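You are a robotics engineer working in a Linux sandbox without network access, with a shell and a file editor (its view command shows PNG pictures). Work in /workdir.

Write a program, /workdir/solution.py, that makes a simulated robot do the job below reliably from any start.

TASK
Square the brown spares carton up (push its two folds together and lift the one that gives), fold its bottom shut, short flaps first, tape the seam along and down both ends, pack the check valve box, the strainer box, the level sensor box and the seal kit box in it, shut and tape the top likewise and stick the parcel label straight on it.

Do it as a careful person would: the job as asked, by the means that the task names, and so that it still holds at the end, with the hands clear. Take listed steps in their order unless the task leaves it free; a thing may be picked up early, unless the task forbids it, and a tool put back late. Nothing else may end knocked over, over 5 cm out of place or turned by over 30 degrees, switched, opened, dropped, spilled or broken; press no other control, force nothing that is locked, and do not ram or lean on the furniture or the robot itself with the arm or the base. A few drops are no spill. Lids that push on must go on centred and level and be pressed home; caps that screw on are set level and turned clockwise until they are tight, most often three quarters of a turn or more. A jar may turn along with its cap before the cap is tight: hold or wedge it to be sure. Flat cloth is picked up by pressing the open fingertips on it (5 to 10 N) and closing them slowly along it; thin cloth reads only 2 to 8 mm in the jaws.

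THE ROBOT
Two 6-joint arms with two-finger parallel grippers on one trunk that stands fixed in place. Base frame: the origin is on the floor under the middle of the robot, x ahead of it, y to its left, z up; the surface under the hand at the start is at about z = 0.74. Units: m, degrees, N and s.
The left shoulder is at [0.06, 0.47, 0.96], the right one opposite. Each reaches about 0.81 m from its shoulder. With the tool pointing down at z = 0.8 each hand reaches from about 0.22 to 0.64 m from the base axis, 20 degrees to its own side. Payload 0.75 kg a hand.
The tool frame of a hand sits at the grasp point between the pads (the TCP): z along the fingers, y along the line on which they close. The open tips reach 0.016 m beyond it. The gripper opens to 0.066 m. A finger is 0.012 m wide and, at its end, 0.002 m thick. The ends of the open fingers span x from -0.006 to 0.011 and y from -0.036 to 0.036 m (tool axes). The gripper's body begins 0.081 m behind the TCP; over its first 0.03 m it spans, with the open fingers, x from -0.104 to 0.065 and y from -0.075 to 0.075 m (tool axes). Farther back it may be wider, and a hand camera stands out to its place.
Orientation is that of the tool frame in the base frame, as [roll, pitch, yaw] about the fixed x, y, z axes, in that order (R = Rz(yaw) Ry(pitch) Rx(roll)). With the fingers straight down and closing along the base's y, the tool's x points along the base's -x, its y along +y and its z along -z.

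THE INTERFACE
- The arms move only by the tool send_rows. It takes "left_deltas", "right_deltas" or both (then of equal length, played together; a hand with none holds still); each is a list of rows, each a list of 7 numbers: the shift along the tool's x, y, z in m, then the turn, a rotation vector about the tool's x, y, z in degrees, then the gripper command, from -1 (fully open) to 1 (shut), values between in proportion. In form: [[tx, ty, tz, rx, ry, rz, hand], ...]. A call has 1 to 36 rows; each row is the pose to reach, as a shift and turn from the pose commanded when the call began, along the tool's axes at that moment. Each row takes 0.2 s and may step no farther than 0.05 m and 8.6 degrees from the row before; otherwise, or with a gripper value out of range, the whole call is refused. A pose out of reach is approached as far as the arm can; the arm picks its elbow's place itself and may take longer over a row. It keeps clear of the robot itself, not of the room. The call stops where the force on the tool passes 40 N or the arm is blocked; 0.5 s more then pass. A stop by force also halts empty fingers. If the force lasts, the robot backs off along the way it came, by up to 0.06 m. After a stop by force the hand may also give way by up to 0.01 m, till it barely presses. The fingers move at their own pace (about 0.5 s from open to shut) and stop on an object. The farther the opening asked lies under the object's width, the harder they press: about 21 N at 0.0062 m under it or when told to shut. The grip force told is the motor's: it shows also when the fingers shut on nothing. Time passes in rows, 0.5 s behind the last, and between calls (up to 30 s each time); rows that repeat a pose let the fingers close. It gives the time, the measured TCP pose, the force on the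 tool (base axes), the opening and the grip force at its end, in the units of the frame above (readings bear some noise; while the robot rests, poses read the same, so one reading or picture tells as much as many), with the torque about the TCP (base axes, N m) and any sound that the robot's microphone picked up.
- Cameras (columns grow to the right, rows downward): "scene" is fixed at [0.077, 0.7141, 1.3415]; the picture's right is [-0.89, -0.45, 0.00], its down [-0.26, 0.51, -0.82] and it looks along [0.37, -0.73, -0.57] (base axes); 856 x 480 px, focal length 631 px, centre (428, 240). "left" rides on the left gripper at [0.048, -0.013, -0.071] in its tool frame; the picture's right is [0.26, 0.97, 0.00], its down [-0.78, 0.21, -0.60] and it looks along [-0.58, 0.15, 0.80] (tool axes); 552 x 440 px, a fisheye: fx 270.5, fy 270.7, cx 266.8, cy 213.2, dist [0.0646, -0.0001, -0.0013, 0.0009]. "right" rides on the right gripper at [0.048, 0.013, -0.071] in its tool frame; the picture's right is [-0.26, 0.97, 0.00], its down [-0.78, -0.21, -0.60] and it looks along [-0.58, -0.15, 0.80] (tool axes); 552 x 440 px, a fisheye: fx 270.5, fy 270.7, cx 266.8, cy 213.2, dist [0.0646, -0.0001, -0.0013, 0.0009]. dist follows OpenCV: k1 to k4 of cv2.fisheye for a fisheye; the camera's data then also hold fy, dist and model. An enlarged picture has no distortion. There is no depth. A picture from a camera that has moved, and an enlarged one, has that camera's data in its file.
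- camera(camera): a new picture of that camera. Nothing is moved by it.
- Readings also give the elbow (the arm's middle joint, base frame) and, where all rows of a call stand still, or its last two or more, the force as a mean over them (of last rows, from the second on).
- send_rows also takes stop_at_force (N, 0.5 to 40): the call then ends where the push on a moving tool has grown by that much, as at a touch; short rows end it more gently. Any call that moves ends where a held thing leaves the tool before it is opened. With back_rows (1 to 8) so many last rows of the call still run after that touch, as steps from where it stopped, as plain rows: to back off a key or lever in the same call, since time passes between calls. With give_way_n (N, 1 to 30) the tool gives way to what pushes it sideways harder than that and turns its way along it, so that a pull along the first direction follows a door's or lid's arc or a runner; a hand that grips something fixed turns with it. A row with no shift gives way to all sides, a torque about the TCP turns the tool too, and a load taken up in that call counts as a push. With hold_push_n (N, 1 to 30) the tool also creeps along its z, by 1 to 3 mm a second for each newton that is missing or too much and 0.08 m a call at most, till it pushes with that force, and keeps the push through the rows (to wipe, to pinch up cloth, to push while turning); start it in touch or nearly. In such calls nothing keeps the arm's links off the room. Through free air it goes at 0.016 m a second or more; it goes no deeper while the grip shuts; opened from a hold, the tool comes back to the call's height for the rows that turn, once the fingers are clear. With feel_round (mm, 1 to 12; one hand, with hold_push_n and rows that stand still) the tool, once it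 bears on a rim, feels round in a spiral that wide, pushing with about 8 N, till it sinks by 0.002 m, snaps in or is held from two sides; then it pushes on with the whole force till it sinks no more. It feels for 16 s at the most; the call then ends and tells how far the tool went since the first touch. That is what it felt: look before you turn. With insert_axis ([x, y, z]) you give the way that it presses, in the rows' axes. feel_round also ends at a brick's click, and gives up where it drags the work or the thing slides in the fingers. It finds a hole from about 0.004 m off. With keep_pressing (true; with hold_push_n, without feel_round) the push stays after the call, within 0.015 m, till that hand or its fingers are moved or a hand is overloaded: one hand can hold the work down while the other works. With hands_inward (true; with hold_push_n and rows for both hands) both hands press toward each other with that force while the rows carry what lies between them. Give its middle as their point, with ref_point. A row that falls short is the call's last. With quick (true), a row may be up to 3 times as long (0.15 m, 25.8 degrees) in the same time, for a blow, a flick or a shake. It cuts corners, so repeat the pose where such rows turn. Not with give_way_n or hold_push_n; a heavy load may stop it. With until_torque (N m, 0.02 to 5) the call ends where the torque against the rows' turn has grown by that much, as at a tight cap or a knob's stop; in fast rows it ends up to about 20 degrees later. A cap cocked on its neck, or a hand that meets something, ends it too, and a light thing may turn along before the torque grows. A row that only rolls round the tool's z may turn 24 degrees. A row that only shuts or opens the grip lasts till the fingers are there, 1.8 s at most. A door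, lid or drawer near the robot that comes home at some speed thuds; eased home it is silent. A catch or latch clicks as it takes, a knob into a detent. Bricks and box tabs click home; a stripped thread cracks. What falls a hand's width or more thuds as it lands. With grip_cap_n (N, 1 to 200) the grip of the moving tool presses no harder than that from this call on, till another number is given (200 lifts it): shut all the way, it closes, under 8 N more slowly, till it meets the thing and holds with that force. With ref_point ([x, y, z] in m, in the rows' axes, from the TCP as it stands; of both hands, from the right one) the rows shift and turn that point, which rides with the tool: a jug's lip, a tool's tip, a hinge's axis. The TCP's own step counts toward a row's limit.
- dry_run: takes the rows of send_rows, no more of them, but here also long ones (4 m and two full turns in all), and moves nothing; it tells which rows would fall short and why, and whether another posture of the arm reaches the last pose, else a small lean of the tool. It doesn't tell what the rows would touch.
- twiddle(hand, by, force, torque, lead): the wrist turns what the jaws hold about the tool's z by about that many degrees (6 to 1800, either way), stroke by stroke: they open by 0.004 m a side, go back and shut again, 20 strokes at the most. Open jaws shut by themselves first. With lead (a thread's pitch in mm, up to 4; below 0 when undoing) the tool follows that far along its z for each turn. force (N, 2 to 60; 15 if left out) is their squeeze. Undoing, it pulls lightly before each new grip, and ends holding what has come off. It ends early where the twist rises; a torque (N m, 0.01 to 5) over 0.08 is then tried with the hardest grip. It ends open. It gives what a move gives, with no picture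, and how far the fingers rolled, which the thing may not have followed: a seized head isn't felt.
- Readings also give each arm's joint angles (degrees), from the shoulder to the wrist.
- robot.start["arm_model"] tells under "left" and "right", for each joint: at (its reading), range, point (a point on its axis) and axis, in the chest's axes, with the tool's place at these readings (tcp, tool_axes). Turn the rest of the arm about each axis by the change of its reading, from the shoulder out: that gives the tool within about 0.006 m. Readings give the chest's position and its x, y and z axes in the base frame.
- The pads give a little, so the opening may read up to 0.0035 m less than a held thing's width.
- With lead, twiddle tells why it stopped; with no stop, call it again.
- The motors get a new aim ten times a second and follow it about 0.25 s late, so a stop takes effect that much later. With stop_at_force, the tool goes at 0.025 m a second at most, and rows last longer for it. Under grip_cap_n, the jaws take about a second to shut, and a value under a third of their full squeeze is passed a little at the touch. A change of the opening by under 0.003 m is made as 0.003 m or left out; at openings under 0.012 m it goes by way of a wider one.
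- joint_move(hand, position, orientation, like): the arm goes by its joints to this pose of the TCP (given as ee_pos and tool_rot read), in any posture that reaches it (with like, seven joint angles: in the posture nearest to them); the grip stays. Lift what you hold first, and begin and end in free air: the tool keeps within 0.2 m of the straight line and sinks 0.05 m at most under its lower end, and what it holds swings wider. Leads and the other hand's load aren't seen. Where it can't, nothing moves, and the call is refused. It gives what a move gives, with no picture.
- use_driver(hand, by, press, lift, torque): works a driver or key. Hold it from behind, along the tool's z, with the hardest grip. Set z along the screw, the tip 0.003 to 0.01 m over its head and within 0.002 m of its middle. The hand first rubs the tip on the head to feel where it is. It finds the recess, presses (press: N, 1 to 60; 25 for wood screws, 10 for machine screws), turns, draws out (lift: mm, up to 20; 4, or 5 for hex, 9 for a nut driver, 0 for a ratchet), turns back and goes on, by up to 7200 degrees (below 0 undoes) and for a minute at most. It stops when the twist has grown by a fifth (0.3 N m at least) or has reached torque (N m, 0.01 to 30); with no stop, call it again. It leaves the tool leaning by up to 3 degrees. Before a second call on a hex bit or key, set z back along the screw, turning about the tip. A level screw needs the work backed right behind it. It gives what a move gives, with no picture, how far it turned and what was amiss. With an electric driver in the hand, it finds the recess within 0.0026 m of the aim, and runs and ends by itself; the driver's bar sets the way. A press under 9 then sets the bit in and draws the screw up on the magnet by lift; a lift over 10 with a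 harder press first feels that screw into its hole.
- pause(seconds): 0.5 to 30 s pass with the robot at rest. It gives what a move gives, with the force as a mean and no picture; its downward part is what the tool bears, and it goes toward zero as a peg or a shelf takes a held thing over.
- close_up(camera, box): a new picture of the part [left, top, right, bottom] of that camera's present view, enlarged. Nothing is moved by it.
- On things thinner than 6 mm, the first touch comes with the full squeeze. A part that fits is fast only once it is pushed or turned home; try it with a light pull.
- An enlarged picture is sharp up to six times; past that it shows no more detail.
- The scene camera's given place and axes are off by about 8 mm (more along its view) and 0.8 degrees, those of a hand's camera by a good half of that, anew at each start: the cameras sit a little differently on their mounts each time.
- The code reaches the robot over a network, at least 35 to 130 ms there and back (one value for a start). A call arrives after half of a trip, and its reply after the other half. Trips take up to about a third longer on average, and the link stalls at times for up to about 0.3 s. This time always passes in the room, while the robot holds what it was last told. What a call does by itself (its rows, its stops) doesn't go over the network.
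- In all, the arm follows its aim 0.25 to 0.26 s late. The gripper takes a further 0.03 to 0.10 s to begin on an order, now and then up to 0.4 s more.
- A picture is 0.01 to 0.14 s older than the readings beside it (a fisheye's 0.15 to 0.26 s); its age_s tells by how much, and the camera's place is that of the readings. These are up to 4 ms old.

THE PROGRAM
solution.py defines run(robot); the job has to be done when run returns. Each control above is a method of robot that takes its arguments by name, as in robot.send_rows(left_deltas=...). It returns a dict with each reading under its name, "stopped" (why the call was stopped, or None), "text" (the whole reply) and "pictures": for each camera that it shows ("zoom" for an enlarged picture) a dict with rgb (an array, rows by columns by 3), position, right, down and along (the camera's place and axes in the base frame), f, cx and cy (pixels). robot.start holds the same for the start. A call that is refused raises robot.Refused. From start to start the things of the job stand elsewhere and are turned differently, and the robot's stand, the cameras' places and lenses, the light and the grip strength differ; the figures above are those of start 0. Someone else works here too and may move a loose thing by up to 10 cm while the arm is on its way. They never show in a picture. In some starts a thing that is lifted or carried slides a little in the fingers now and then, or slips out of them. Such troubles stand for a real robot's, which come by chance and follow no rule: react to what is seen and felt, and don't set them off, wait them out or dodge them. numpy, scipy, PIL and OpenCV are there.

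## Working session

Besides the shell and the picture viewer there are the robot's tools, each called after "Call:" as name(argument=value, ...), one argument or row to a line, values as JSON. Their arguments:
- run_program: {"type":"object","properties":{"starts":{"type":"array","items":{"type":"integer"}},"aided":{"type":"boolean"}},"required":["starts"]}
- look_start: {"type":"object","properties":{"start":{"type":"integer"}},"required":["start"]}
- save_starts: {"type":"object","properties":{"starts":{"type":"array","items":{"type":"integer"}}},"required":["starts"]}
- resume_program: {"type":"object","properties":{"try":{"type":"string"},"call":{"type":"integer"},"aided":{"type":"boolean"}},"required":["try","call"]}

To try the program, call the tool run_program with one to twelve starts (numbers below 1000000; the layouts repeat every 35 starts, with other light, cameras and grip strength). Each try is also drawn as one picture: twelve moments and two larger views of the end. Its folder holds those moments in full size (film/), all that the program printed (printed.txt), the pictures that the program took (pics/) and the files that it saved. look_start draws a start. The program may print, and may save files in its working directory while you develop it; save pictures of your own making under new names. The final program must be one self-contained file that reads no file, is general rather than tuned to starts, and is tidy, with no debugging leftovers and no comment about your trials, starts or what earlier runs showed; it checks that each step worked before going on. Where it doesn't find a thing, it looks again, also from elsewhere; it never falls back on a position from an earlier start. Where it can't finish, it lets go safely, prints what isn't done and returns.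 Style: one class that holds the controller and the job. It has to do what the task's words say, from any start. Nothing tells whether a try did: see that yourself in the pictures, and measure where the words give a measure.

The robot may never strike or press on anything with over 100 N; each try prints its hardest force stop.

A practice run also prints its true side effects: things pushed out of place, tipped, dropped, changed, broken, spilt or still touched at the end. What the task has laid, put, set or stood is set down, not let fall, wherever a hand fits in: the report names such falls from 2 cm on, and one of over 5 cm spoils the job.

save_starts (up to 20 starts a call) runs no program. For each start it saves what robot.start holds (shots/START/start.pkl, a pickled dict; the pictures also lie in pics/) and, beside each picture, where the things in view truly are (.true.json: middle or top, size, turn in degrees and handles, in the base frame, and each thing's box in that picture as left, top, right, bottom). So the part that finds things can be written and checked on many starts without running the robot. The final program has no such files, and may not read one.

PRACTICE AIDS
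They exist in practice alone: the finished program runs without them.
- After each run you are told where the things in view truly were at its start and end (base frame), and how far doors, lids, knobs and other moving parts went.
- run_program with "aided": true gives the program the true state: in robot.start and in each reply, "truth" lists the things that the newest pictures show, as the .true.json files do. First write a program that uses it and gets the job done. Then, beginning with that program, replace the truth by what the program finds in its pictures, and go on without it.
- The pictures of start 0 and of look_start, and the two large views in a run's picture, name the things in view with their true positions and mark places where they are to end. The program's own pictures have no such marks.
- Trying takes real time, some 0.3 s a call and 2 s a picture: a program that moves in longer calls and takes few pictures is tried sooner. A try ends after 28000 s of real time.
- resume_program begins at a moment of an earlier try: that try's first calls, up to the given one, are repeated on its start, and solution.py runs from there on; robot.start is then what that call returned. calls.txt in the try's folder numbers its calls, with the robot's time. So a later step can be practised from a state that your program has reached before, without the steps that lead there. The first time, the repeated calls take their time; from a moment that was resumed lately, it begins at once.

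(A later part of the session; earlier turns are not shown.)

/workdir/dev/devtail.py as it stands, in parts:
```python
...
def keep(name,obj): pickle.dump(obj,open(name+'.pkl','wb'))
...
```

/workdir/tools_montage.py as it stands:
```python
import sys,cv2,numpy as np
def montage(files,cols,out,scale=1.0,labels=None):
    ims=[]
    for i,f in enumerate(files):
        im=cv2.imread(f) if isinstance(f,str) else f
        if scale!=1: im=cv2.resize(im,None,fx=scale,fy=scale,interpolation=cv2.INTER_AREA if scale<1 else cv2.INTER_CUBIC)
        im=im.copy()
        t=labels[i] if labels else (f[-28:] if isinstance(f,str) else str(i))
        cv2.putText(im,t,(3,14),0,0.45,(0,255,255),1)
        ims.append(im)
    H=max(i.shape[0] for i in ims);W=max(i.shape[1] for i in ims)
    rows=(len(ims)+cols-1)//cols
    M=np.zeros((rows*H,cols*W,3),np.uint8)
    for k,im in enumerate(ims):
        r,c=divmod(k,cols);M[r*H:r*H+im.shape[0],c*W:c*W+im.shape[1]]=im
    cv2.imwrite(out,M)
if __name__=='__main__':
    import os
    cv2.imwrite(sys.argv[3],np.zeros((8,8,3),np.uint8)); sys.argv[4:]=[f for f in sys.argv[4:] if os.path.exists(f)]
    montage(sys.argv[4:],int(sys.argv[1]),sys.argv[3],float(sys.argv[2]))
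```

```bash
cd /workdir; cat runs/010_start14/log.txt runs/010_start22/log.txt | cut -c1-170; python3 tools_montage.py 4 0.55 tmp/m.png runs/010_start14/s*.jpg runs/010_start22/s*.jpg
```

```text
[4] above l p=[ 0.415 -0.04   0.778] e=[2 1 2] a=[ 0.  -0.4  0.3] F=[-4  3  5] o=0.066 q=[ 47  51  74  51  35 -77]
[4] above r p=[ 0.428 -0.467  0.778] e=[ 1 -1  1] a=[-0.1  0.1  0. ] F=[ 0 -1  6] o=0.066 q=[ -12   28  114   30   50 -126]
[7] settled l p=[ 0.41  -0.041  0.775] e=[-2 -1 -1] a=[-0.3  0.2 -0.1] F=[ 4 -4  2] o=0.066 q=[ 47  51  74  52  35 -78]
[7] settled r p=[ 0.428 -0.467  0.777] e=[ 1 -1  0] a=[-0.1  0.1 -0. ] F=[-2  0  5] o=0.066 q=[ -12   28  114   30   50 -126]
[8] down l p=[ 0.411 -0.043  0.757] e=[-1 -2  3] a=[-0.2  0.4 -0.4] F=[-8  8  5] o=0.066 q=[ 47  54  72  54  34 -80]
[8] down r p=[ 0.427 -0.467  0.757] e=[0 0 2] a=[-0.   0.2  0.1] F=[-8  0 13] o=0.066 q=[ -12   31  114   32   47 -128]
[9] in l p=[ 0.412 -0.058  0.757] e=[0 0 3] a=[-0.6  0.2  0. ] F=[-10  14   8] o=0.066 q=[ 48  56  68  51  35 -76]
[9] in r p=[ 0.43  -0.443  0.758] e=[4 0 3] a=[-0.1 -0.6 -0.1] F=[10 -4  4] o=0.066 q=[  -8   30  114   34   45 -126]
    [10] in C=[0.417, -0.177, 0.742] yaw -88.0 tilt 0 label=[0.577, 0.062, 0.815] y-93.0 t0 bbf=0 btf=0 bw=178 fbf=0 ftf=0 lbf=0 ltf=0 lw=2 rtf=-0
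    [11] inR C=[0.417, -0.177, 0.742] yaw -88.0 tilt 0 label=[0.577, 0.062, 0.815] y-93.0 t0 bbf=0 btf=0 bw=178 lbf=0 ltf=0 lw=2 rbf=-0 rtf=-0 rw=2
    [4] g C=[0.444, -0.166, 0.742] yaw -89.0 tilt 0 label=[0.639, 0.126, 0.815] y-85.0 t0 gun=[0.611, -0.48, 0.769] y28.0 t0 bbf=0 btf=0 bw=178 rbf=-0 rw=2
```

View /workdir/tmp/m.png

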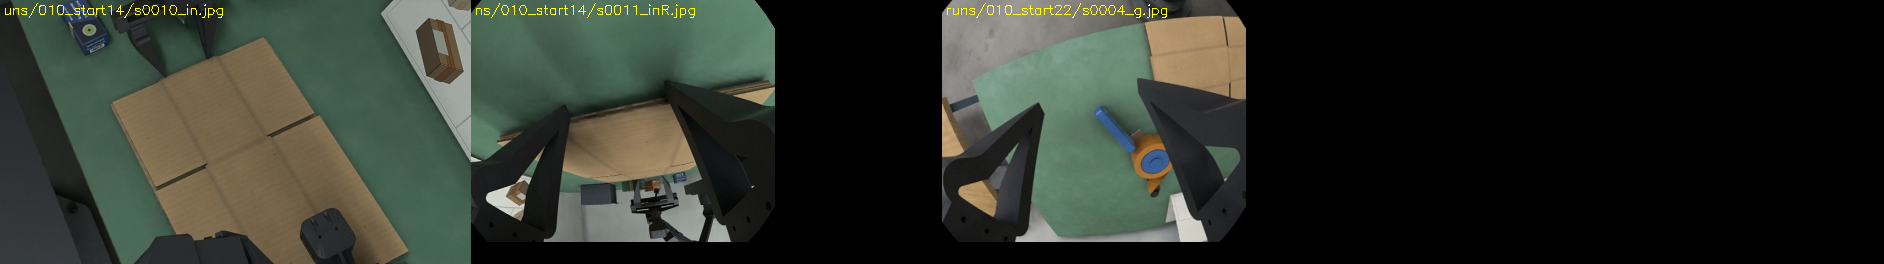

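```bash
cd /workdir; ls; cat mk; cat last; wc -l src/* dev/*
```

```text
dev
last
mk
pics
runs
shots
solution.py
src
start0
tmp
tools_montage.py
#!/usr/bin/env python3
# ./mk dev/exp.py [run state]  -> dev solution.py ;  ./mk final -> clean solution.py
import sys,glob,pickle,base64,zlib,os
os.chdir('/workdir')
src=''.join(open(f).read() for f in sorted(glob.glob('src/*.py')) if sys.argv[1]=='final' or '99_' not in f)
if sys.argv[1]!='final':
    st=''
    if len(sys.argv)>2:
        raw=open(f'runs/{sys.argv[2]}/state_{sys.argv[3]}.pkl','rb').read(); st=base64.b64encode(zlib.compress(raw)).decode(); print('resume call',pickle.loads(raw)['n'])
    src+=open('dev/devtail.py').read()+open('dev/consts.py').read()+f'STATE={st!r}\nFROM={(sys.argv[3] if st else None)!r}\n'+open(sys.argv[1]).read()
compile(src,'solution.py','exec'); open('solution.py','w').write(src)
#!/bin/bash
ls -d /workdir/runs/* | sort -V | tail -${1:-1} | head -1
  218 src/00_geom.py
  175 src/20_motion.py
    6 dev/an.py
   12 dev/an_base.py
   51 dev/an_cal.py
   61 dev/an_cal2.py
  173 dev/base.py
    2 dev/consts.py
   54 dev/devtail.py
   26 dev/e1.py
   19 dev/e2.py
   35 dev/e3.py
   28 dev/e4.py
   27 dev/e5.py
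   28 dev/x1.py
  915 total
```

```bash
cd /workdir; cat src/00_geom.py
```

```text
"""Erects, tapes, packs and labels a carton with two soft arms."""
import cv2
import numpy as np
from scipy.ndimage import map_coordinates
from scipy.optimize import least_squares
from scipy.spatial.transform import Rotation

TABLE = 0.74
UP = np.array([0.0, 0.0, 1.0])
SIDE = {"left": 1, "right": -1}
LOW = np.array([-175.0, -104, 2, -175, -105, -175])
HIGH = np.array([175.0, 70, 178, 175, 126, 175])
JAW = 0.066


class Trouble(Exception):
    """A step could not be done."""


# ---------------------------------------------------------------- geometry

def vec(*values):
    return np.array(values, float)


def unit(v):
    v = np.asarray(v, float)
    return v / np.linalg.norm(v, axis=-1, keepdims=True)


def sin(degrees):
    return np.sin(np.radians(degrees))


def cos(degrees):
    return np.cos(np.radians(degrees))


def heading(v):
    return np.degrees(np.arctan2(v[1], v[0]))


def wrap(degrees, period=360):
    return (degrees + period / 2) % period - period / 2


def rx(degrees):
    c, s = cos(degrees), sin(degrees)
    return np.array([[1, 0, 0], [0, c, -s], [0, s, c]])


def ry(degrees):
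    c, s = cos(degrees), sin(degrees)
    return np.array([[c, 0, s], [0, 1, 0], [-s, 0, c]])


def rz(degrees):
    c, s = cos(degrees), sin(degrees)
    return np.array([[c, -s, 0], [s, c, 0], [0, 0, 1]])


def turn(rotvec):
    return cv2.Rodrigues(np.radians(np.asarray(rotvec, float)))[0]


def turn_of(matrix):
    return Rotation.from_matrix(matrix[:3, :3]).as_rotvec(degrees=True)


def pose(position=(0, 0, 0), matrix=None):
    frame = np.eye(4)
    frame[:3, 3] = position
    if matrix is not None:
        frame[:3, :3] = matrix
    return frame


def inv(frame):
    return pose(-frame[:3, :3].T @ frame[:3, 3], frame[:3, :3].T)


def carry(frame, points):
    return np.asarray(points, float) @ frame[:3, :3].T + frame[:3, 3]


def shifted(frame, by):
    return pose(frame[:3, 3] + np.asarray(by, float), frame[:3, :3])


def blend(a, b, share):
    return pose(a[:3, 3] + (b[:3, 3] - a[:3, 3]) * share,
                a[:3, :3] @ turn(turn_of(inv(a) @ b) * share))


def aim(z, x=None, y=None):
    """Axes with the given z, and with x or y as near to the given one as can be."""
    z = unit(z)
    x = unit(np.cross(y, z)) if x is None else unit(x - z * (np.asarray(x) @ z))
    return np.column_stack([x, np.cross(z, x), z])


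def tool_at(place, matrix, point=(0, 0, 0)):
    """The tool pose that brings a point of the tool to a place."""
    return pose(np.asarray(place, float) - matrix @ np.asarray(point, float), matrix)


# -------------------------------------------------------------- kinematics

def links(hand, q):
    """Tool pose, joint axes and joint places at the joint angles q."""
    s = SIDE[hand]
    waist = rz(-s * q[0])
    upper = waist @ ry(q[1])
    fore = upper @ ry(q[2])
    rolled = fore @ rz(-s * q[3])
    bent = rolled @ ry(q[4])
    shoulder = vec(0.06, 0.47 * s, 0.96)
    elbow = shoulder + upper @ vec(0.06, 0, 0.3)
    wrist = elbow + 0.3 * fore[:, 2]
    tool = pose(wrist + 0.2 * bent[:, 2], bent @ rz(-s * q[5]))
    axes = [-s * UP, waist[:, 1], waist[:, 1], -s * fore[:, 2], rolled[:, 1], -s * bent[:, 2]]
    return tool, np.array(axes), np.array([shoulder, shoulder, elbow, wrist, wrist, wrist])


def forward(hand, q):
    return links(hand, q)[0]


def inverse(hand, tool, near=None, margin=3.0):
    """Joint angles for a tool pose (the wrist posture nearest to near), or None."""
    s = SIDE[hand]
    w = tool[:3, 3] - 0.2 * tool[:3, 2] - vec(0.06, 0.47 * s, 0.96)
    out, far, upper = np.hypot(w[0], w[1]), np.linalg.norm(w), np.hypot(0.06, 0.3)
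    if not 0.1 < far < 0.602:
        return None
    lean = np.degrees(np.arctan2(out, w[2]) - np.arccos((far ** 2 + upper ** 2 - 0.09) / (2 * far * upper)))
    q1, q2 = -s * heading(w), lean - heading((0.3, 0.06))
    q3 = heading((w[2] - upper * cos(lean), out - upper * sin(lean))) % 360 - q2
    m = (rz(-s * q1) @ ry(q2 + q3)).T @ tool[:3, :3]
    q4, q6 = -s * heading(m[:2, 2]), -s * heading((-m[2, 0], m[2, 1]))
    q5 = np.degrees(np.arccos(np.clip(m[2, 2], -1, 1)))
    both = [vec(q1, q2, q3, wrap(q4), q5, wrap(q6)), vec(q1, q2, q3, wrap(q4 + 180), -q5, wrap(q6 + 180))]
    if near is None:
        q = min(both, key=lambda q: abs(q[3]))
    else:
        q = min(both, key=lambda q: np.abs(q - near)[3:5].sum())
    return q if (q > LOW + margin).all() and (q < HIGH - margin).all() else None


def weight_torques(hand, q, load=None):
    """Torque of the arm's own weight, and of a load (mass, place in the tool), on each joint."""
    tool, axes, places = links(hand, q)
    shoulder, elbow, wrist = places[1:4]
    masses = [(1, 0.80, shoulder + 0.65 * (elbow - shoulder)), (2, 0.32, elbow + 0.35 * (wrist - elbow)),
              (3, 0.41, elbow + 0.85 * (wrist - elbow)), (4, 0.12, carry(tool, (0, 0, -0.15))),
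              (5, 0.55, carry(tool, (-0.015, 0, -0.1)))]
    if load is not None:
        masses.append((5, load[0], carry(tool, load[1])))
    torques = np.zeros(6)
    for last, mass, place in masses:
        lever = place - places[:last + 1]
        torques[:last + 1] += 9.81 * mass * (axes[:last + 1, 1] * lever[:, 0] - axes[:last + 1, 0] * lever[:, 1])
    return torques


def hand_points(opening=JAW):
    """Outermost points of the gripper in the tool frame."""
    points = []
    for s in (-1, 1):
        points += [(x, s * (opening / 2 + 0.002), 0.016) for x in (-0.006, 0.008)]
        points += [(x, s * (opening / 2 + y), -0.058) for x in (-0.031, 0.028) for y in (0.006, 0.028)]
        points += [(x, s * (opening / 2 + y), -0.02) for x in (-0.018, 0.018) for y in (0.003, 0.014)]
        points += [(x, s * 0.075, z) for x in (-0.025, 0.025) for z in (-0.078, -0.105)]
        points += [(x, s * 0.025, z) for x in (0.04, 0.065) for z in (-0.07, -0.095)]
        points += [(x, s * 0.022, z) for x in (-0.115, -0.06) for z in (-0.088, -0.135)]
        points += [(x, s * 0.035, z) for x in (-0.035, 0.035) for z in (-0.15, -0.22)]
    return np.array(points)


# ----------------------------------------------------------------- cameras

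def project(view, points):
    local = (np.asarray(points, float) - view["pose"][:3, 3]) @ view["pose"][:3, :3]
    if view.get("model") == "fisheye":
        out = np.hypot(local[..., 0], local[..., 1]) + 1e-12
        angle = np.arctan2(out, local[..., 2])
        scale = angle * np.polyval([*view["dist"][::-1], 1], angle ** 2) / out
    else:
        scale = 1 / np.maximum(local[..., 2], 1e-3)
    return local[..., :2] * scale[..., None] * (view["f"], view.get("fy", view["f"])) + (view["cx"], view["cy"])


def rays(view, pixels):
    flat = (np.asarray(pixels, float) - (view["cx"], view["cy"])) / (view["f"], view.get("fy", view["f"]))
    depth = np.ones(flat.shape[:-1])
    if view.get("model") == "fisheye":
        angle = out = np.linalg.norm(flat, axis=-1) + 1e-12
        for _ in range(8):
            angle = out / np.polyval([*view["dist"][::-1], 1], angle ** 2)
        flat, depth = flat * (np.sin(angle) / out)[..., None], np.cos(angle)
    return unit(np.concatenate([flat, depth[..., None]], -1)) @ view["pose"][:3, :3].T


def on_level(view, pixels, height):
    ray, eye = rays(view, pixels), view["pose"][:3, 3]
    return eye + ray * ((height - eye[2]) / np.minimum(ray[..., 2], -0.02))[..., None]


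def camera_pose(picture):
    axes = np.column_stack([picture["right"], picture["down"], picture["along"]])
    return pose(picture["position"], Rotation.from_matrix(axes).as_matrix())


def nudge(values):
    """A small pose from a shift in mm and a turn in degrees."""
    return pose(np.asarray(values[:3]) / 1000, turn(values[3:6]))
```

```bash
cd /workdir; cat src/20_motion.py
```

```text
# --------------------------------------------------------------- the robot

class CartonPacker:
    """The controller of both arms, and the job."""

    def __init__(self, robot):
        self.robot = robot
        self.reading = robot.start
        self.offset = {hand: np.zeros(6) for hand in SIDE}
        self.flex = {hand: vec(0, 0, -0.1, -0.1, -0.1, 0) for hand in SIDE}
        self.mount = {hand: inv(self.read_pose(hand)) @ camera_pose(robot.start["pictures"][hand]) for hand in SIDE}
        self.mount_error = {hand: np.eye(4) for hand in SIDE}
        self.scene_error = np.eye(4)
        self.load = {hand: None for hand in SIDE}
        self.grip = {hand: -1.0 for hand in SIDE}
        self.command = {hand: self.read_pose(hand) for hand in SIDE}
        self.goal = {hand: self.joints(hand) for hand in SIDE}
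        self.drag = {hand: np.zeros(6) for hand in SIDE}
        self.trim = {hand: np.zeros(6) for hand in SIDE}
        self.adrift = {hand: True for hand in SIDE}

    # ---- readings

    def call(self, name, **arguments):
        self.reading = getattr(self.robot, name)(**arguments)
        return self.reading

    def read_pose(self, hand):
        axes = Rotation.from_euler("xyz", self.reading[hand + "_tool_rot"], degrees=True)
        return pose(self.reading[hand + "_ee_pos"], axes.as_matrix())

    def read_joints(self, hand):
        return np.delete(np.array(self.reading[hand + "_joint angles"], float), 2)

    def joint_error(self, hand, q):
        return self.offset[hand] + self.flex[hand] * weight_torques(hand, q, self.load[hand])

    def joints(self, hand):
        """The true joint angles, as far as the calibration knows them."""
        q = self.read_joints(hand)
        return q + self.joint_error(hand, q)

    def where(self, hand):
        return forward(hand, self.joints(hand))

    def aimed(self, hand):
        return forward(hand, self.goal[hand])

    def opening(self, hand):
        return self.reading[hand + "_opening"]

    # ---- motion

    def command_for(self, hand, q, drag):
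        """The pose to ask for, so that the joints come to rest at q despite sag and friction."""
        torques = weight_torques(hand, q, self.load[hand])
        sag = vec(0, 0.21, 0.08, 0.6, 0.25, 0) * torques
        friction = vec(0.13, 0.5 + 0.06 * torques[1], 0.25, 0.1, 0.15, 0.15)
        asked = q - self.joint_error(hand, q) - sag + friction * drag + self.trim[hand]
        asked[2] = max(asked[2], 19)
        return forward(hand, asked)

    def anchor(self, hand):
        """Makes the commanded pose known again, in free air."""
        self.goal[hand], self.trim[hand], self.drag[hand] = self.joints(hand), np.zeros(6), np.zeros(6)
        self.joint_move(hand, self.goal[hand])

    def joint_move(self, hand, q):
        target = self.command_for(hand, q, 0)
        angles = Rotation.from_matrix(target[:3, :3]).as_euler("xyz", degrees=True)
        reply = self.call("joint_move", hand=hand, position=target[:3, 3].tolist(), orientation=angles.tolist(),
                          like=np.insert(q, 2, 0).tolist())
        self.command[hand], self.goal[hand], self.adrift[hand] = target, q, bool(reply["stopped"])

    def follow(self, paths, grips=None, rest=0, **options):
        """Plays joint paths of one or both arms together. Tells whether they ran to their end."""
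        count = max(len(path) for path in paths.values()) + rest
        self.grip.update(grips or {})
        steps = {hand: [] for hand in paths}
        for hand, path in paths.items():
            q, drag = self.goal[hand], self.drag[hand]
            for goal in (list(path) + [path[-1]] * count)[:count]:
                drag = np.clip(drag + (goal - q) / 0.4, -1, 1)
                steps[hand].append((goal, drag, self.command_for(hand, goal, drag)))
                q = goal
        for first in range(0, count, 18 if count > 36 and options else 36):
            part = {hand: steps[hand][first:first + (18 if count > 36 and options else 36)] for hand in paths}
            if not self.send(part, options):
                return False
        return True

    def send(self, part, options):
        rows = {}
        for hand, steps in part.items():
            moves = [inv(self.command[hand]) @ step[2] for step in steps]
            rows[hand + "_deltas"] = [[*map(float, move[:3, 3]), *map(float, turn_of(move)), self.grip[hand]]
                                      for move in moves]
        reply = self.call("send_rows", **rows, **options)
        for hand, steps in part.items():
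            self.goal[hand], self.drag[hand], self.command[hand] = steps[-1]
            if reply["stopped"]:
                self.command[hand], self.goal[hand] = self.read_pose(hand), self.joints(hand)
                self.adrift[hand] = True
        return not reply["stopped"]

    def glide(self, left=None, right=None, step=0.02, twist=6.0, **options):
        """Moves the tools along straight lines through the given poses."""
        ways = {hand: way if isinstance(way, list) else [way]
                for hand, way in (("left", left), ("right", right)) if way is not None}
        legs = max(len(way) for way in ways.values())
        ways = {hand: [self.aimed(hand)] + (way + [way[-1]] * legs)[:legs] for hand, way in ways.items()}
        paths = {hand: [self.goal[hand]] for hand in ways}
        for leg in range(legs):
            moves = [inv(way[leg]) @ way[leg + 1] for way in ways.values()]
            count = max(max(np.linalg.norm(m[:3, 3]) / step, np.linalg.norm(turn_of(m)) / twist) for m in moves)
            count = max(1, int(np.ceil(count - 1e-6)))
            for hand, way in ways.items():
                for i in range(count):
                    q = inverse(hand, blend(way[leg], way[leg + 1], (i + 1) / count), paths[hand][-1], 1.5)
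                    if q is None or np.abs(q - paths[hand][-1]).max() > 60:
                        raise Trouble(f"the {hand} hand cannot reach {way[leg + 1][:3, 3].round(3)}")
                    paths[hand].append(q)
        return self.follow({hand: path[1:] for hand, path in paths.items()}, **options)

    def swing(self, left=None, right=None, step=0.03, twist=6.5, **options):
        """Moves the arms in free air straight through the given joint angles."""
        paths = {}
        for hand, way in (("left", left), ("right", right)):
            if way is None:
                continue
            if self.adrift[hand]:
                self.anchor(hand)
            self.trim[hand] = np.zeros(6)
            way = [self.goal[hand]] + (way if isinstance(way, list) else [way])
            paths[hand] = [q for a, b in zip(way, way[1:]) for q in self.joint_steps(hand, a, b, step, twist)]
        return self.follow(paths, **options)

    @staticmethod
    def joint_steps(hand, start, end, step, twist):
        probes = [forward(hand, start + (end - start) * share) for share in np.linspace(0, 1, 13)]
        moves = [inv(a) @ b for a, b in zip(probes, probes[1:])]
        count = 12 * max(max(np.linalg.norm(m[:3, 3]) / step, np.linalg.norm(turn_of(m)) / twist) for m in moves)
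        count = int(np.ceil(max(count, np.abs(end - start).max() / 10, 1)))
        return [start + (end - start) * (i + 1) / count for i in range(count)]

    def settle(self, *hands, within=0.002, rounds=3):
        """Trims the command, in free air, till the tools stand where they are aimed."""
        for _ in range(rounds):
            off = [hand for hand in hands
                   if np.linalg.norm(self.where(hand)[:3, 3] - self.aimed(hand)[:3, 3]) > within]
            if not off:
                break
            for hand in off:
                self.trim[hand] = np.clip(self.trim[hand] + 0.8 * (self.goal[hand] - self.joints(hand)), -1.5, 1.5)
            self.follow({hand: [self.goal[hand]] for hand in off}, rest=1)

    def jaws(self, hand, opening, **options):
        self.follow({hand: [self.goal[hand]]}, {hand: float(np.clip(1 - 2 * opening / JAW, -1, 1))}, 3, **options)

    # ---- pictures

    def view_of(self, camera, picture):
        view = {key: picture[key] for key in ("rgb", "f", "fy", "cx", "cy", "dist", "model") if key in picture}
        view["camera"], view["told"] = camera, camera_pose(picture)
        if camera == "scene":
            view["pose"] = self.scene_error @ view["told"]
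        else:
            view["q"], view["opening"] = self.read_joints(camera), self.opening(camera)
            view["lens"] = inv(self.read_pose(camera) @ self.mount[camera]) @ view["told"]
            view["pose"] = self.where(camera) @ self.mount[camera] @ self.mount_error[camera] @ view["lens"]
        return view

    def look(self, camera):
        return self.view_of(camera, self.call("camera", camera=camera)["pictures"][camera])
```

```bash
cd /workdir; cat dev/devtail.py; cat dev/x1.py; cat dev/consts.py; cat dev/an.py
```

```text
# ======== development only
import time,signal,pickle,builtins,base64,zlib,traceback
np.set_printoptions(precision=4, suppress=True, linewidth=200)
_T0=time.time(); _LOG=[]
def log(*a):
    if not _LOG: _LOG.append(open('log.txt','w'))
    builtins.print(*a,file=_LOG[0],flush=True)
def keep(name,obj): pickle.dump(obj,open(name+'.pkl','wb'))
def thing(tr,n): return [t for t in tr if t['name']==n][0]
def brief(truth):
    o=[];c=''
    for t in truth or []:
        n=t['name'].replace('brown spares carton','C')
        if 'now' in t: o.append(f"{''.join(w[0] for w in n.split()[1:])}={t['now']:.0f}")
        elif n=='C': c+=f"C={t['centre']} yaw {t['yaw']} tilt {t['tilt']} "
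        elif 'gun' in n or 'parcel' in n: c+=f"{n.split()[-1]}={t['centre']} y{t['yaw']} t{t['tilt']} "
    return c+' '.join(sorted(o))
class Dev(CartonPacker):
    n=0; limit=2400
    def call(s,name,**kw):
        if time.time()-_T0>s.limit: raise SystemExit('watchdog')
        signal.alarm(400)
        r=super().call(name,**kw); s.n+=1
        if r.get('stopped'): log('STOP',s.n,r['stopped'])
        for k in r:
            if 'sound' in k or 'hear' in k: log('SOUND',s.n,r[k])
        return r
    def show(s,tag='',*hands):
        for h in hands or SIDE:
            M=s.where(h); C=s.aimed(h)
            log(f"[{s.n}] {tag} {h[0]} p={M[:3,3].round(3)} e={np.round(1000*(M[:3,3]-C[:3,3])).astype(int)} a={turn_of(M@inv(C)).round(1)} F={np.round(s.reading[h+'_ft_force']).astype(int)} o={s.opening(h)} q={s.read_joints(h).round().astype(int)}")
    def snap(s,tag,X=None,half=.3,cam='scene'):
        if cam!='scene' or X is None: r=s.call('camera',camera=cam); p=r['pictures'][cam]
        else:
            v=s.scene0; u=project(v,X); hx=np.clip(half*v['f']/np.linalg.norm(X-v['pose'][:3,3]),72,420); hy=hx*.56
            x=np.clip(u[0],hx,856-hx); y=np.clip(u[1],hy,480-hy)
            r=s.call('close_up',camera='scene',box=[int(x-hx),int(y-hy),int(x+hx),int(y+hy)]); p=r['pictures']['zoom']
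        cv2.imwrite(f's{s.n:04d}_{tag}.jpg',p['rgb'][...,::-1]); s.truth=r.get('truth'); log(f'    [{s.n}]',tag,brief(s.truth))
        v=s.view_of(cam,p); keep(f's{s.n:04d}',(v,s.truth)); return v
    def mark(s,name):
        keep('state_'+name,{k:v for k,v in s.__dict__.items() if k not in('robot','reading')}); log('== mark',name,'call',s.n,'t',s.reading['time_s'],'wall',int(time.time()-_T0))
def begin(robot):
    signal.alarm(400)
    c=Dev.__new__(Dev)
    if STATE:
        c.__dict__.update(pickle.loads(zlib.decompress(base64.b64decode(STATE)))); c.robot=robot; c.reading=robot.start
    else:
        c.__init__(robot); c.scene0=c.view_of('scene',robot.start['pictures']['scene']); c.truth0=robot.start.get('truth')
        c.which=int(np.argmin([np.linalg.norm(np.array(p)-c.scene0['told'][:3,3]) for p in CAMS]))
        if c.which in CAL:
            for h in SIDE:
                b=np.array(CAL[c.which][h]); c.offset[h]=b[:6]; c.flex[h]=b[12:18]; c.mount_error[h]=nudge(b[6:12])
    return c
PARK=vec(-15,-10,80,0,90,0)
def square(c):
    t=thing(c.truth0,'brown spares carton'); C=pose((*t['centre'][:2],TABLE),rz(t['yaw'])); ex,ey=C[:3,0],C[:3,1]; mid=carry(C,(.03,0,.06))
    RL=aim(ex*sin(40)-UP*cos(40),-ex); RR=aim(-ex*sin(22)-UP*cos(22),ex); tip=vec(.006,0,.016)
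    L=lambda x,z: tool_at(carry(C,(x,0,z)),RL,tip); R=lambda x,z,a=22: tool_at(carry(C,(x,0,z)),aim(-ex*sin(a)-UP*cos(a),ex),tip)
    c.swing(inverse('left',L(-.135,.12)),inverse('right',R(.285,.12)))
    c.glide(L(-.135,.02),R(.285,.02),rest=1); c.show('above'); c.settle('left','right'); c.show('settled')
    c.glide(L(-.135,-.002),R(.285,-.002),step=.006,rest=1); c.show('down')
    c.glide(L(-.118,-.002),R(.262,-.002),step=.005,rest=1); c.show('in'); c.snap('in',mid); c.snap('inR',cam='right')
    c.glide(right=R(.252,.0),step=.003,rest=1); c.show('in2');c.snap('in2R',cam='right')
    for a0,a1 in ((0,15),(15,45),(45,90)):
        c.glide(right=[R(.11+.005+.137*cos(a),.137*sin(a),22+a*.2) for a in np.arange(a0+3,a1+1,3)],rest=1); c.show(a1); c.snap(f'c{a1}',mid)
    c.mark('up')
    c.glide(right=shifted(c.aimed('right'),ex*.1),step=.01,rest=2); c.snap('free',mid)
    c.call('pause',seconds=10); c.snap('free10',mid)
def gun(c):
    c.swing(PARK,inverse('right',pose((.42,-.55,1.0),aim(vec(-.3,0,-1),vec(-1,0,0)))),rest=1); c.snap('g',cam='right')
    t=thing(c.truth,'blue tape gun'); G=pose((*t['centre'][:2],.769),rz(t['yaw'])); u,v=G[:3,0],G[:3,1]
    R=aim(u*cos(35)-UP*sin(35),-u); T=pose(carry(G,(-.062,-.017,-.004)),R); log(inverse('right',T))
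    c.swing(right=inverse('right',pose(T[:3,3]+vec(0,0,.2),aim(u*cos(65)-UP*sin(65),-u))))
    for a,z in((55,.1),(45,.06)): log(inverse('right',pose(T[:3,3]+vec(0,0,z),aim(u*cos(a)-UP*sin(a),-u))))
    c.swing(right=inverse('right',shifted(T,(0,0,.07))),rest=1); c.settle('right'); c.show('pre','right'); c.snap('pre',cam='right')
    c.glide(right=T,step=.01,rest=1); c.settle('right'); c.show('at','right'); c.jaws('right',0); c.show('shut','right'); c.snap('shut',cam='right')
    c.mark('grip')
    c.glide(right=shifted(T,(0,0,.12)),step=.01,rest=2); c.show('lift','right'); c.snap('lift',cam='right'); c.snap('lift')
    c.swing(right=inverse('right',pose((.5,-.4,1.1),aim(vec(0,0,-1),-u))),rest=2); c.show('hang','right'); c.snap('hang',cam='right'); c.snap('hang')
def run(robot):
    c=begin(robot); (square if c.which==14 else gun)(c)
CAL={30: {'left': [-0.65, 0.79, 0.09, 0.23, 1.97, -0.46, 2.11, 1.85, -2.69, -0.25, 0.01, -0.02, -0.0, -0.09, -0.14, -0.11, -0.1, 0.19], 'right': [-0.05, 2.18, -1.76, -1.53, 2.17, -2.88, 4.22, 3.59, -15.69, -0.63, -0.05, -0.19, -0.0, -0.11, 0.07, -0.96, -0.7, -0.76]}, 22: {'left': [0.43, -0.36, 0.69, -0.19, -0.33, 1.51, -3.18, 3.73, 4.14, 0.37, 0.08, 0.09, 0.0, 0.01, -0.25, 0.61, 0.11, 0.72], 'right': [-0.09, 0.71, -0.39, 0.42, 0.63, -4.2, 0.19, -0.85, 0.55, 0.17, -0.1, -0.12, 0.0, -0.02, -0.06, -0.31, -0.21, -0.15]}, 14: {'left': [0.58, -0.22, 1.03, -0.86, -2.23, -0.92, 3.86, 2.25, -0.79, -0.61, -0.46, -0.09, -0.0, 0.02, -0.19, 0.15, -0.25, 0.01], 'right': [0.62, -0.85, 0.48, -0.82, -2.02, 0.84, 1.01, -4.38, 0.82, -0.76, 0.16, 0.33, -0.0, 0.11, 0.08, 0.95, 0.08, -4.02]}}
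CAMS=[[0.077, 0.7141, 1.3415], [0.1516, 0.6439, 1.4839], [0.4058, 0.1607, 1.768], [0.3802, -0.6895, 1.4028], [0.1908, -1.0585, 1.4827], [0.2421, -0.7127, 1.3831], [0.2588, 0.6485, 1.5671], [0.2337, -0.939, 1.8064], [0.1541, -0.7482, 1.5186], [0.1368, -0.6807, 1.5743], [0.1962, -1.221, 1.5693], [0.1661, -0.6226, 1.4372], [0.1839, 0.708, 1.3158], [0.1741, -0.7194, 1.5527], [0.1921, -0.6053, 1.6755], [0.341, -0.6055, 1.6348], [0.1232, -0.7792, 1.4431], [0.32, -0.5511, 1.6178], [-0.1148, 0.5717, 1.8365], [0.4311, -0.8419, 1.4006], [0.2328, -0.7606, 1.8752], [-0.0338, -0.8363, 2.2295], [0.3823, -0.648, 1.5871], [0.3024, -0.65, 1.4962], [0.183, -0.793, 1.401], [0.1738, -0.705, 1.4972], [0.2677, -0.7618, 1.3927], [0.2364, -0.8176, 1.4168], [0.2576, -0.8022, 1.3904], [0.404, -0.668, 1.435], [0.1314, 0.6923, 1.4912], [0.2175, -0.8176, 1.4174], [0.442, -0.7556, 1.4862], [-0.4317, 0.6002, 1.6137], [0.064, 0.6332, 1.8964]]
import sys,os,glob
sys.path.insert(0,'/workdir'); os.chdir('/workdir')
exec(''.join(open(f).read() for f in sorted(glob.glob('src/*.py')) if '99_' not in f)+open('dev/devtail.py').read()+open('dev/consts.py').read())
from tools_montage import montage
cv2.imwrite('tmp/m.png',np.zeros((8,8,3),np.uint8))
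def load(f): return pickle.load(open(f,'rb'))
```

```bash
cd /workdir; python3 - <<'E'
s=open('src/20_motion.py').read()
s=s.replace('''        self.reading = getattr(self.robot, name)(**arguments)
        return self.reading
''','''        reply = getattr(self.robot, name)(**arguments)
        self.reading = {**self.reading, **reply}
        return reply
''')
open('src/20_motion.py','w').write(s)
s=open('dev/devtail.py').read()
s=s.replace("keep('state_'+name,{k:v for k,v in s.__dict__.items() if k not in('robot','reading')})","keep('state_'+name,{**{k:v for k,v in s.__dict__.items() if k not in('robot','reading')},'reading':{k:v for k,v in s.reading.items() if k not in('pictures','truth','text')}})")
s=s.replace("c.robot=robot; c.reading=robot.start","c.robot=robot; c.reading={**c.reading,**robot.start}")
open('dev/devtail.py','w').write(s)
E
./mk dev/x1.py
```

```text
(no output)
```

Call:
run_program(
  starts=[14,22],
  aided=true,
)

```text
start 14: the program ran to its end; ended at 35 s after 22 calls; force stops 1, the hardest at 40 N; side effects: none; picture: runs/011_start14/film.png
truly, at the start (base frame, m): brown spares carton middle [0.417, -0.181, 0.742], turned -88.0 degrees; check valve box middle [0.47, 0.027, 0.757], turned -165.0 degrees; brown spares carton inside top [0.375, -0.183, 0.818], turned -88.0 degrees; strainer box middle [0.405, 0.126, 0.76], turned 55.0 degrees; level sensor box middle [0.302, 0.059, 0.755], turned 96.0 degrees; seal kit box middle [0.488, 0.253, 0.754], turned 151.0 degrees; parcel label middle [0.577, 0.062, 0.815], turned -93.0 degrees; brown spares carton left bottom flap middle [0.333, -0.149, 0.748], turned to 0.0 degrees (shut 90.0, open 0.0); brown spares carton left wall middle [0.415, -0.146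, 0.748], turned to 2.0 degrees (shut 90.0, open 0.0); brown spares carton front bottom flap middle [0.33, -0.185, 0.742], turned to 0.0 degrees (shut 90.0, open 0.0); brown spares carton left top flap middle [0.498, -0.143, 0.748], turned to 0.0 degrees (shut 90.0, open 0.0); brown spares carton front top flap middle [0.503, -0.178, 0.742], turned to 0.0 degrees (shut 90.0, open 0.0); brown spares carton back bottom flap middle [0.336, -0.334, 0.751], turned to 0.0 degrees (shut 90.0, open 0.0); brown spares carton back wall middle [0.422, -0.331, 0.751], turned to 178.0 degrees (shut 90.0, open 0.0); brown spares carton back top flap middle [0.508, -0.328, 0.751], turned to 0.0 degrees (shut 90.0, open 0.0); label feeder middle [0.603, 0.061, 0.777], turned -93.0 degrees
truly, at the end (base frame, m): brown spares carton middle [0.42, -0.177, 0.742], turned -88.0 degrees; check valve box middle [0.47, 0.027, 0.757], turned -165.0 degrees; brown spares carton inside top [0.378, -0.179, 0.818], turned -88.0 degrees; strainer box middle [0.405, 0.126, 0.76], turned 55.0 degrees; level sensor box middle [0.302, 0.059, 0.755], turned 96.0 degrees; seal kit box middle [0.488, 0.253, 0.754], turned 151.0 degrees; parcel label middle [0.577, 0.062, 0.815], turned -93.0 degrees; brown spares carton left wall middle [0.419, -0.142, 0.748], turned to 2.0 degrees (shut 90.0, open 0.0); brown spares carton left top flap middle [0.501, -0.138, 0.748], turned to 0.1 degrees (shut 90.0, open 0.0); brown spares carton left bottom flap middle [0.336, -0.145, 0.748], turned to 0.1 degrees (shut 90.0, open 0.0); brown spares carton front top flap middle [0.507, -0.173, 0.742], turned to 0.0 degrees (shut 90.0, open 0.0); brown spares carton front bottom flap middle [0.334, -0.181, 0.742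], turned to 0.0 degrees (shut 90.0, open 0.0); blue tape gun middle [0.493, -0.593, 0.769], turned 12.0 degrees; brown spares carton right wall middle [0.428, -0.362, 0.744], turned to 2.0 degrees (shut 90.0, open 0.0); label feeder middle [0.603, 0.061, 0.777], turned -93.0 degrees; brown spares carton right bottom flap middle [0.346, -0.365, 0.744], turned to 0.1 degrees (shut 90.0, open 0.0)
truly, parts that move: brown spares carton left bottom flap turns from 90 (shut) to 0 (open) degrees: 0 at the start, 0 to 0.1 on the way, 0.1 at the end; brown spares carton left wall turns from 90 (shut) to 0 (open) degrees: 2 at the start, 2 to 2 on the way, 2 at the end; brown spares carton front bottom flap turns from 90 (shut) to 0 (open) degrees: 0 at the start, 0 to 0.1 on the way, 0 at the end; brown spares carton left top flap turns from 90 (shut) to 0 (open) degrees: 0 at the start, 0 to 0.1 on the way, 0.1 at the end; brown spares carton front top flap turns from 90 (shut) to 0 (open) degrees: 0 at the start, 0 to 0 on the way, 0 at the end; brown spares carton back bottom flap turns from 90 (shut) to 0 (open) degrees: 0 at the start, 0 to 0 on the way, 0 at the end; brown spares carton back wall turns from 90 (shut) to 0 (open) degrees: 178 at the start, 178 to 178 on the way, 178 at the end; brown spares carton back top flap turns from 90 (shut) to 0 (open) degrees: 0 at the start, 0 to 0 on the way, 0 at the end

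start 22: the program ran to its end; ended at 29 s after 17 calls; force stops 0; side effects: pk gun is still touched; picture: runs/011_start22/film.png
truly, at the start (base frame, m): brown spares carton middle [0.444, -0.166, 0.742], turned -89.0 degrees; check valve box middle [0.391, 0.05, 0.757], turned 105.0 degrees; brown spares carton inside top [0.402, -0.167, 0.818], turned -89.0 degrees; strainer box middle [0.503, 0.172, 0.76], turned -176.0 degrees; level sensor box middle [0.554, -0.001, 0.755], turned -164.0 degrees; seal kit box middle [0.383, 0.154, 0.754], turned -39.0 degrees; parcel label middle [0.639, 0.126, 0.815], turned -85.0 degrees; brown spares carton left bottom flap middle [0.361, -0.132, 0.748], turned to 0.0 degrees (shut 90.0, open 0.0); brown spares carton front bottom flap middle [0.357, -0.167, 0.742], turned to 0.0 degrees (shut 90.0, open 0.0); brown spares carton left wall middle [0.443, -0.131, 0.748], turned to 2.0 degrees (shut 90.0, open 0.0); brown spares carton back bottom flap middle [0.359, -0.317, 0.751], turned to 0.0 degrees (shut 90.0, open 0.0); brown spares carton back wall middle [0.445, -0.316, 0.751], turned to 178.0 degrees (shut 90.0, open 0.0); brown spares carton left top flap middle [0.526, -0.13, 0.748], turned to 0.0 degrees (shut 90.0, open 0.0); brown spares carton right bottom flap middle [0.363, -0.352, 0.744], turned to -0.0 degrees (shut 90.0, open 0.0); brown spares carton front top flap middle [0.53, -0.165, 0.742], turned to 0.0 degrees (shut 90.0, open 0.0); brown spares carton right wall middle [0.446, -0.351, 0.744], turned to 2.0 degrees (shut 90.0, open 0.0)
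truly, at the end (base frame, m): brown spares carton middle [0.444, -0.166, 0.742], turned -89.0 degrees; check valve box middle [0.391, 0.05, 0.757], turned 105.0 degrees; brown spares carton inside top [0.402, -0.167, 0.818], turned -89.0 degrees; strainer box middle [0.503, 0.172, 0.76], turned -176.0 degrees; level sensor box middle [0.554, -0.001, 0.755], turned -164.0 degrees; seal kit box middle [0.383, 0.154, 0.754], turned -39.0 degrees; parcel label middle [0.639, 0.126, 0.815], turned -85.0 degrees; blue tape gun middle [0.525, -0.367, 1.039], turned 28.0 degrees; brown spares carton back top flap middle [0.532, -0.315, 0.751], turned to 0.0 degrees (shut 90.0, open 0.0); brown spares carton right wall middle [0.446, -0.351, 0.744], turned to 2.0 degrees (shut 90.0, open 0.0); brown spares carton back wall middle [0.445, -0.316, 0.751], turned to 178.0 degrees (shut 90.0, open 0.0); brown spares carton right bottom flap middle [0.363, -0.352, 0.744], turned to -0.0 degrees (shut 90.0, open 0.0); brown spares carton back bottom flap middle [0.359, -0.317, 0.751], turned to 0.0 degrees (shut 90.0, open 0.0); brown spares carton front top flap middle [0.53, -0.165, 0.742], turned to 0.0 degrees (shut 90.0, open 0.0); brown spares carton left top flap middle [0.526, -0.13, 0.748], turned to 0.0 degrees (shut 90.0, open 0.0); brown spares carton left wall middle [0.443, -0.131, 0.748], turned to 2.0 degrees (shut 90.0, open 0.0)
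truly, parts that move: brown spares carton left bottom flap turns from 90 (shut) to 0 (open) degrees: 0 at the start, 0 to 0 on the way, 0 at the end; brown spares carton front bottom flap turns from 90 (shut) to 0 (open) degrees: 0 at the start, 0 to 0 on the way, 0 at the end; brown spares carton left wall turns from 90 (shut) to 0 (open) degrees: 2 at the start, 2 to 2 on the way, 2 at the end; brown spares carton back bottom flap turns from 90 (shut) to 0 (open) degrees: 0 at the start, 0 to 0 on the way, 0 at the end; brown spares carton back wall turns from 90 (shut) to 0 (open) degrees: 178 at the start, 178 to 178 on the way, 178 at the end; brown spares carton left top flap turns from 90 (shut) to 0 (open) degrees: 0 at the start, 0 to 0 on the way, 0 at the end; brown spares carton right bottom flap turns from 90 (shut) to 0 (open) degrees: -0 at the start, -0 to -0 on the way, -0 at the end; brown spares carton front top flap turns from 90 (shut) to 0 (open) degrees: 0 at the start, 0 to 0 on the way, 0 at the end
```

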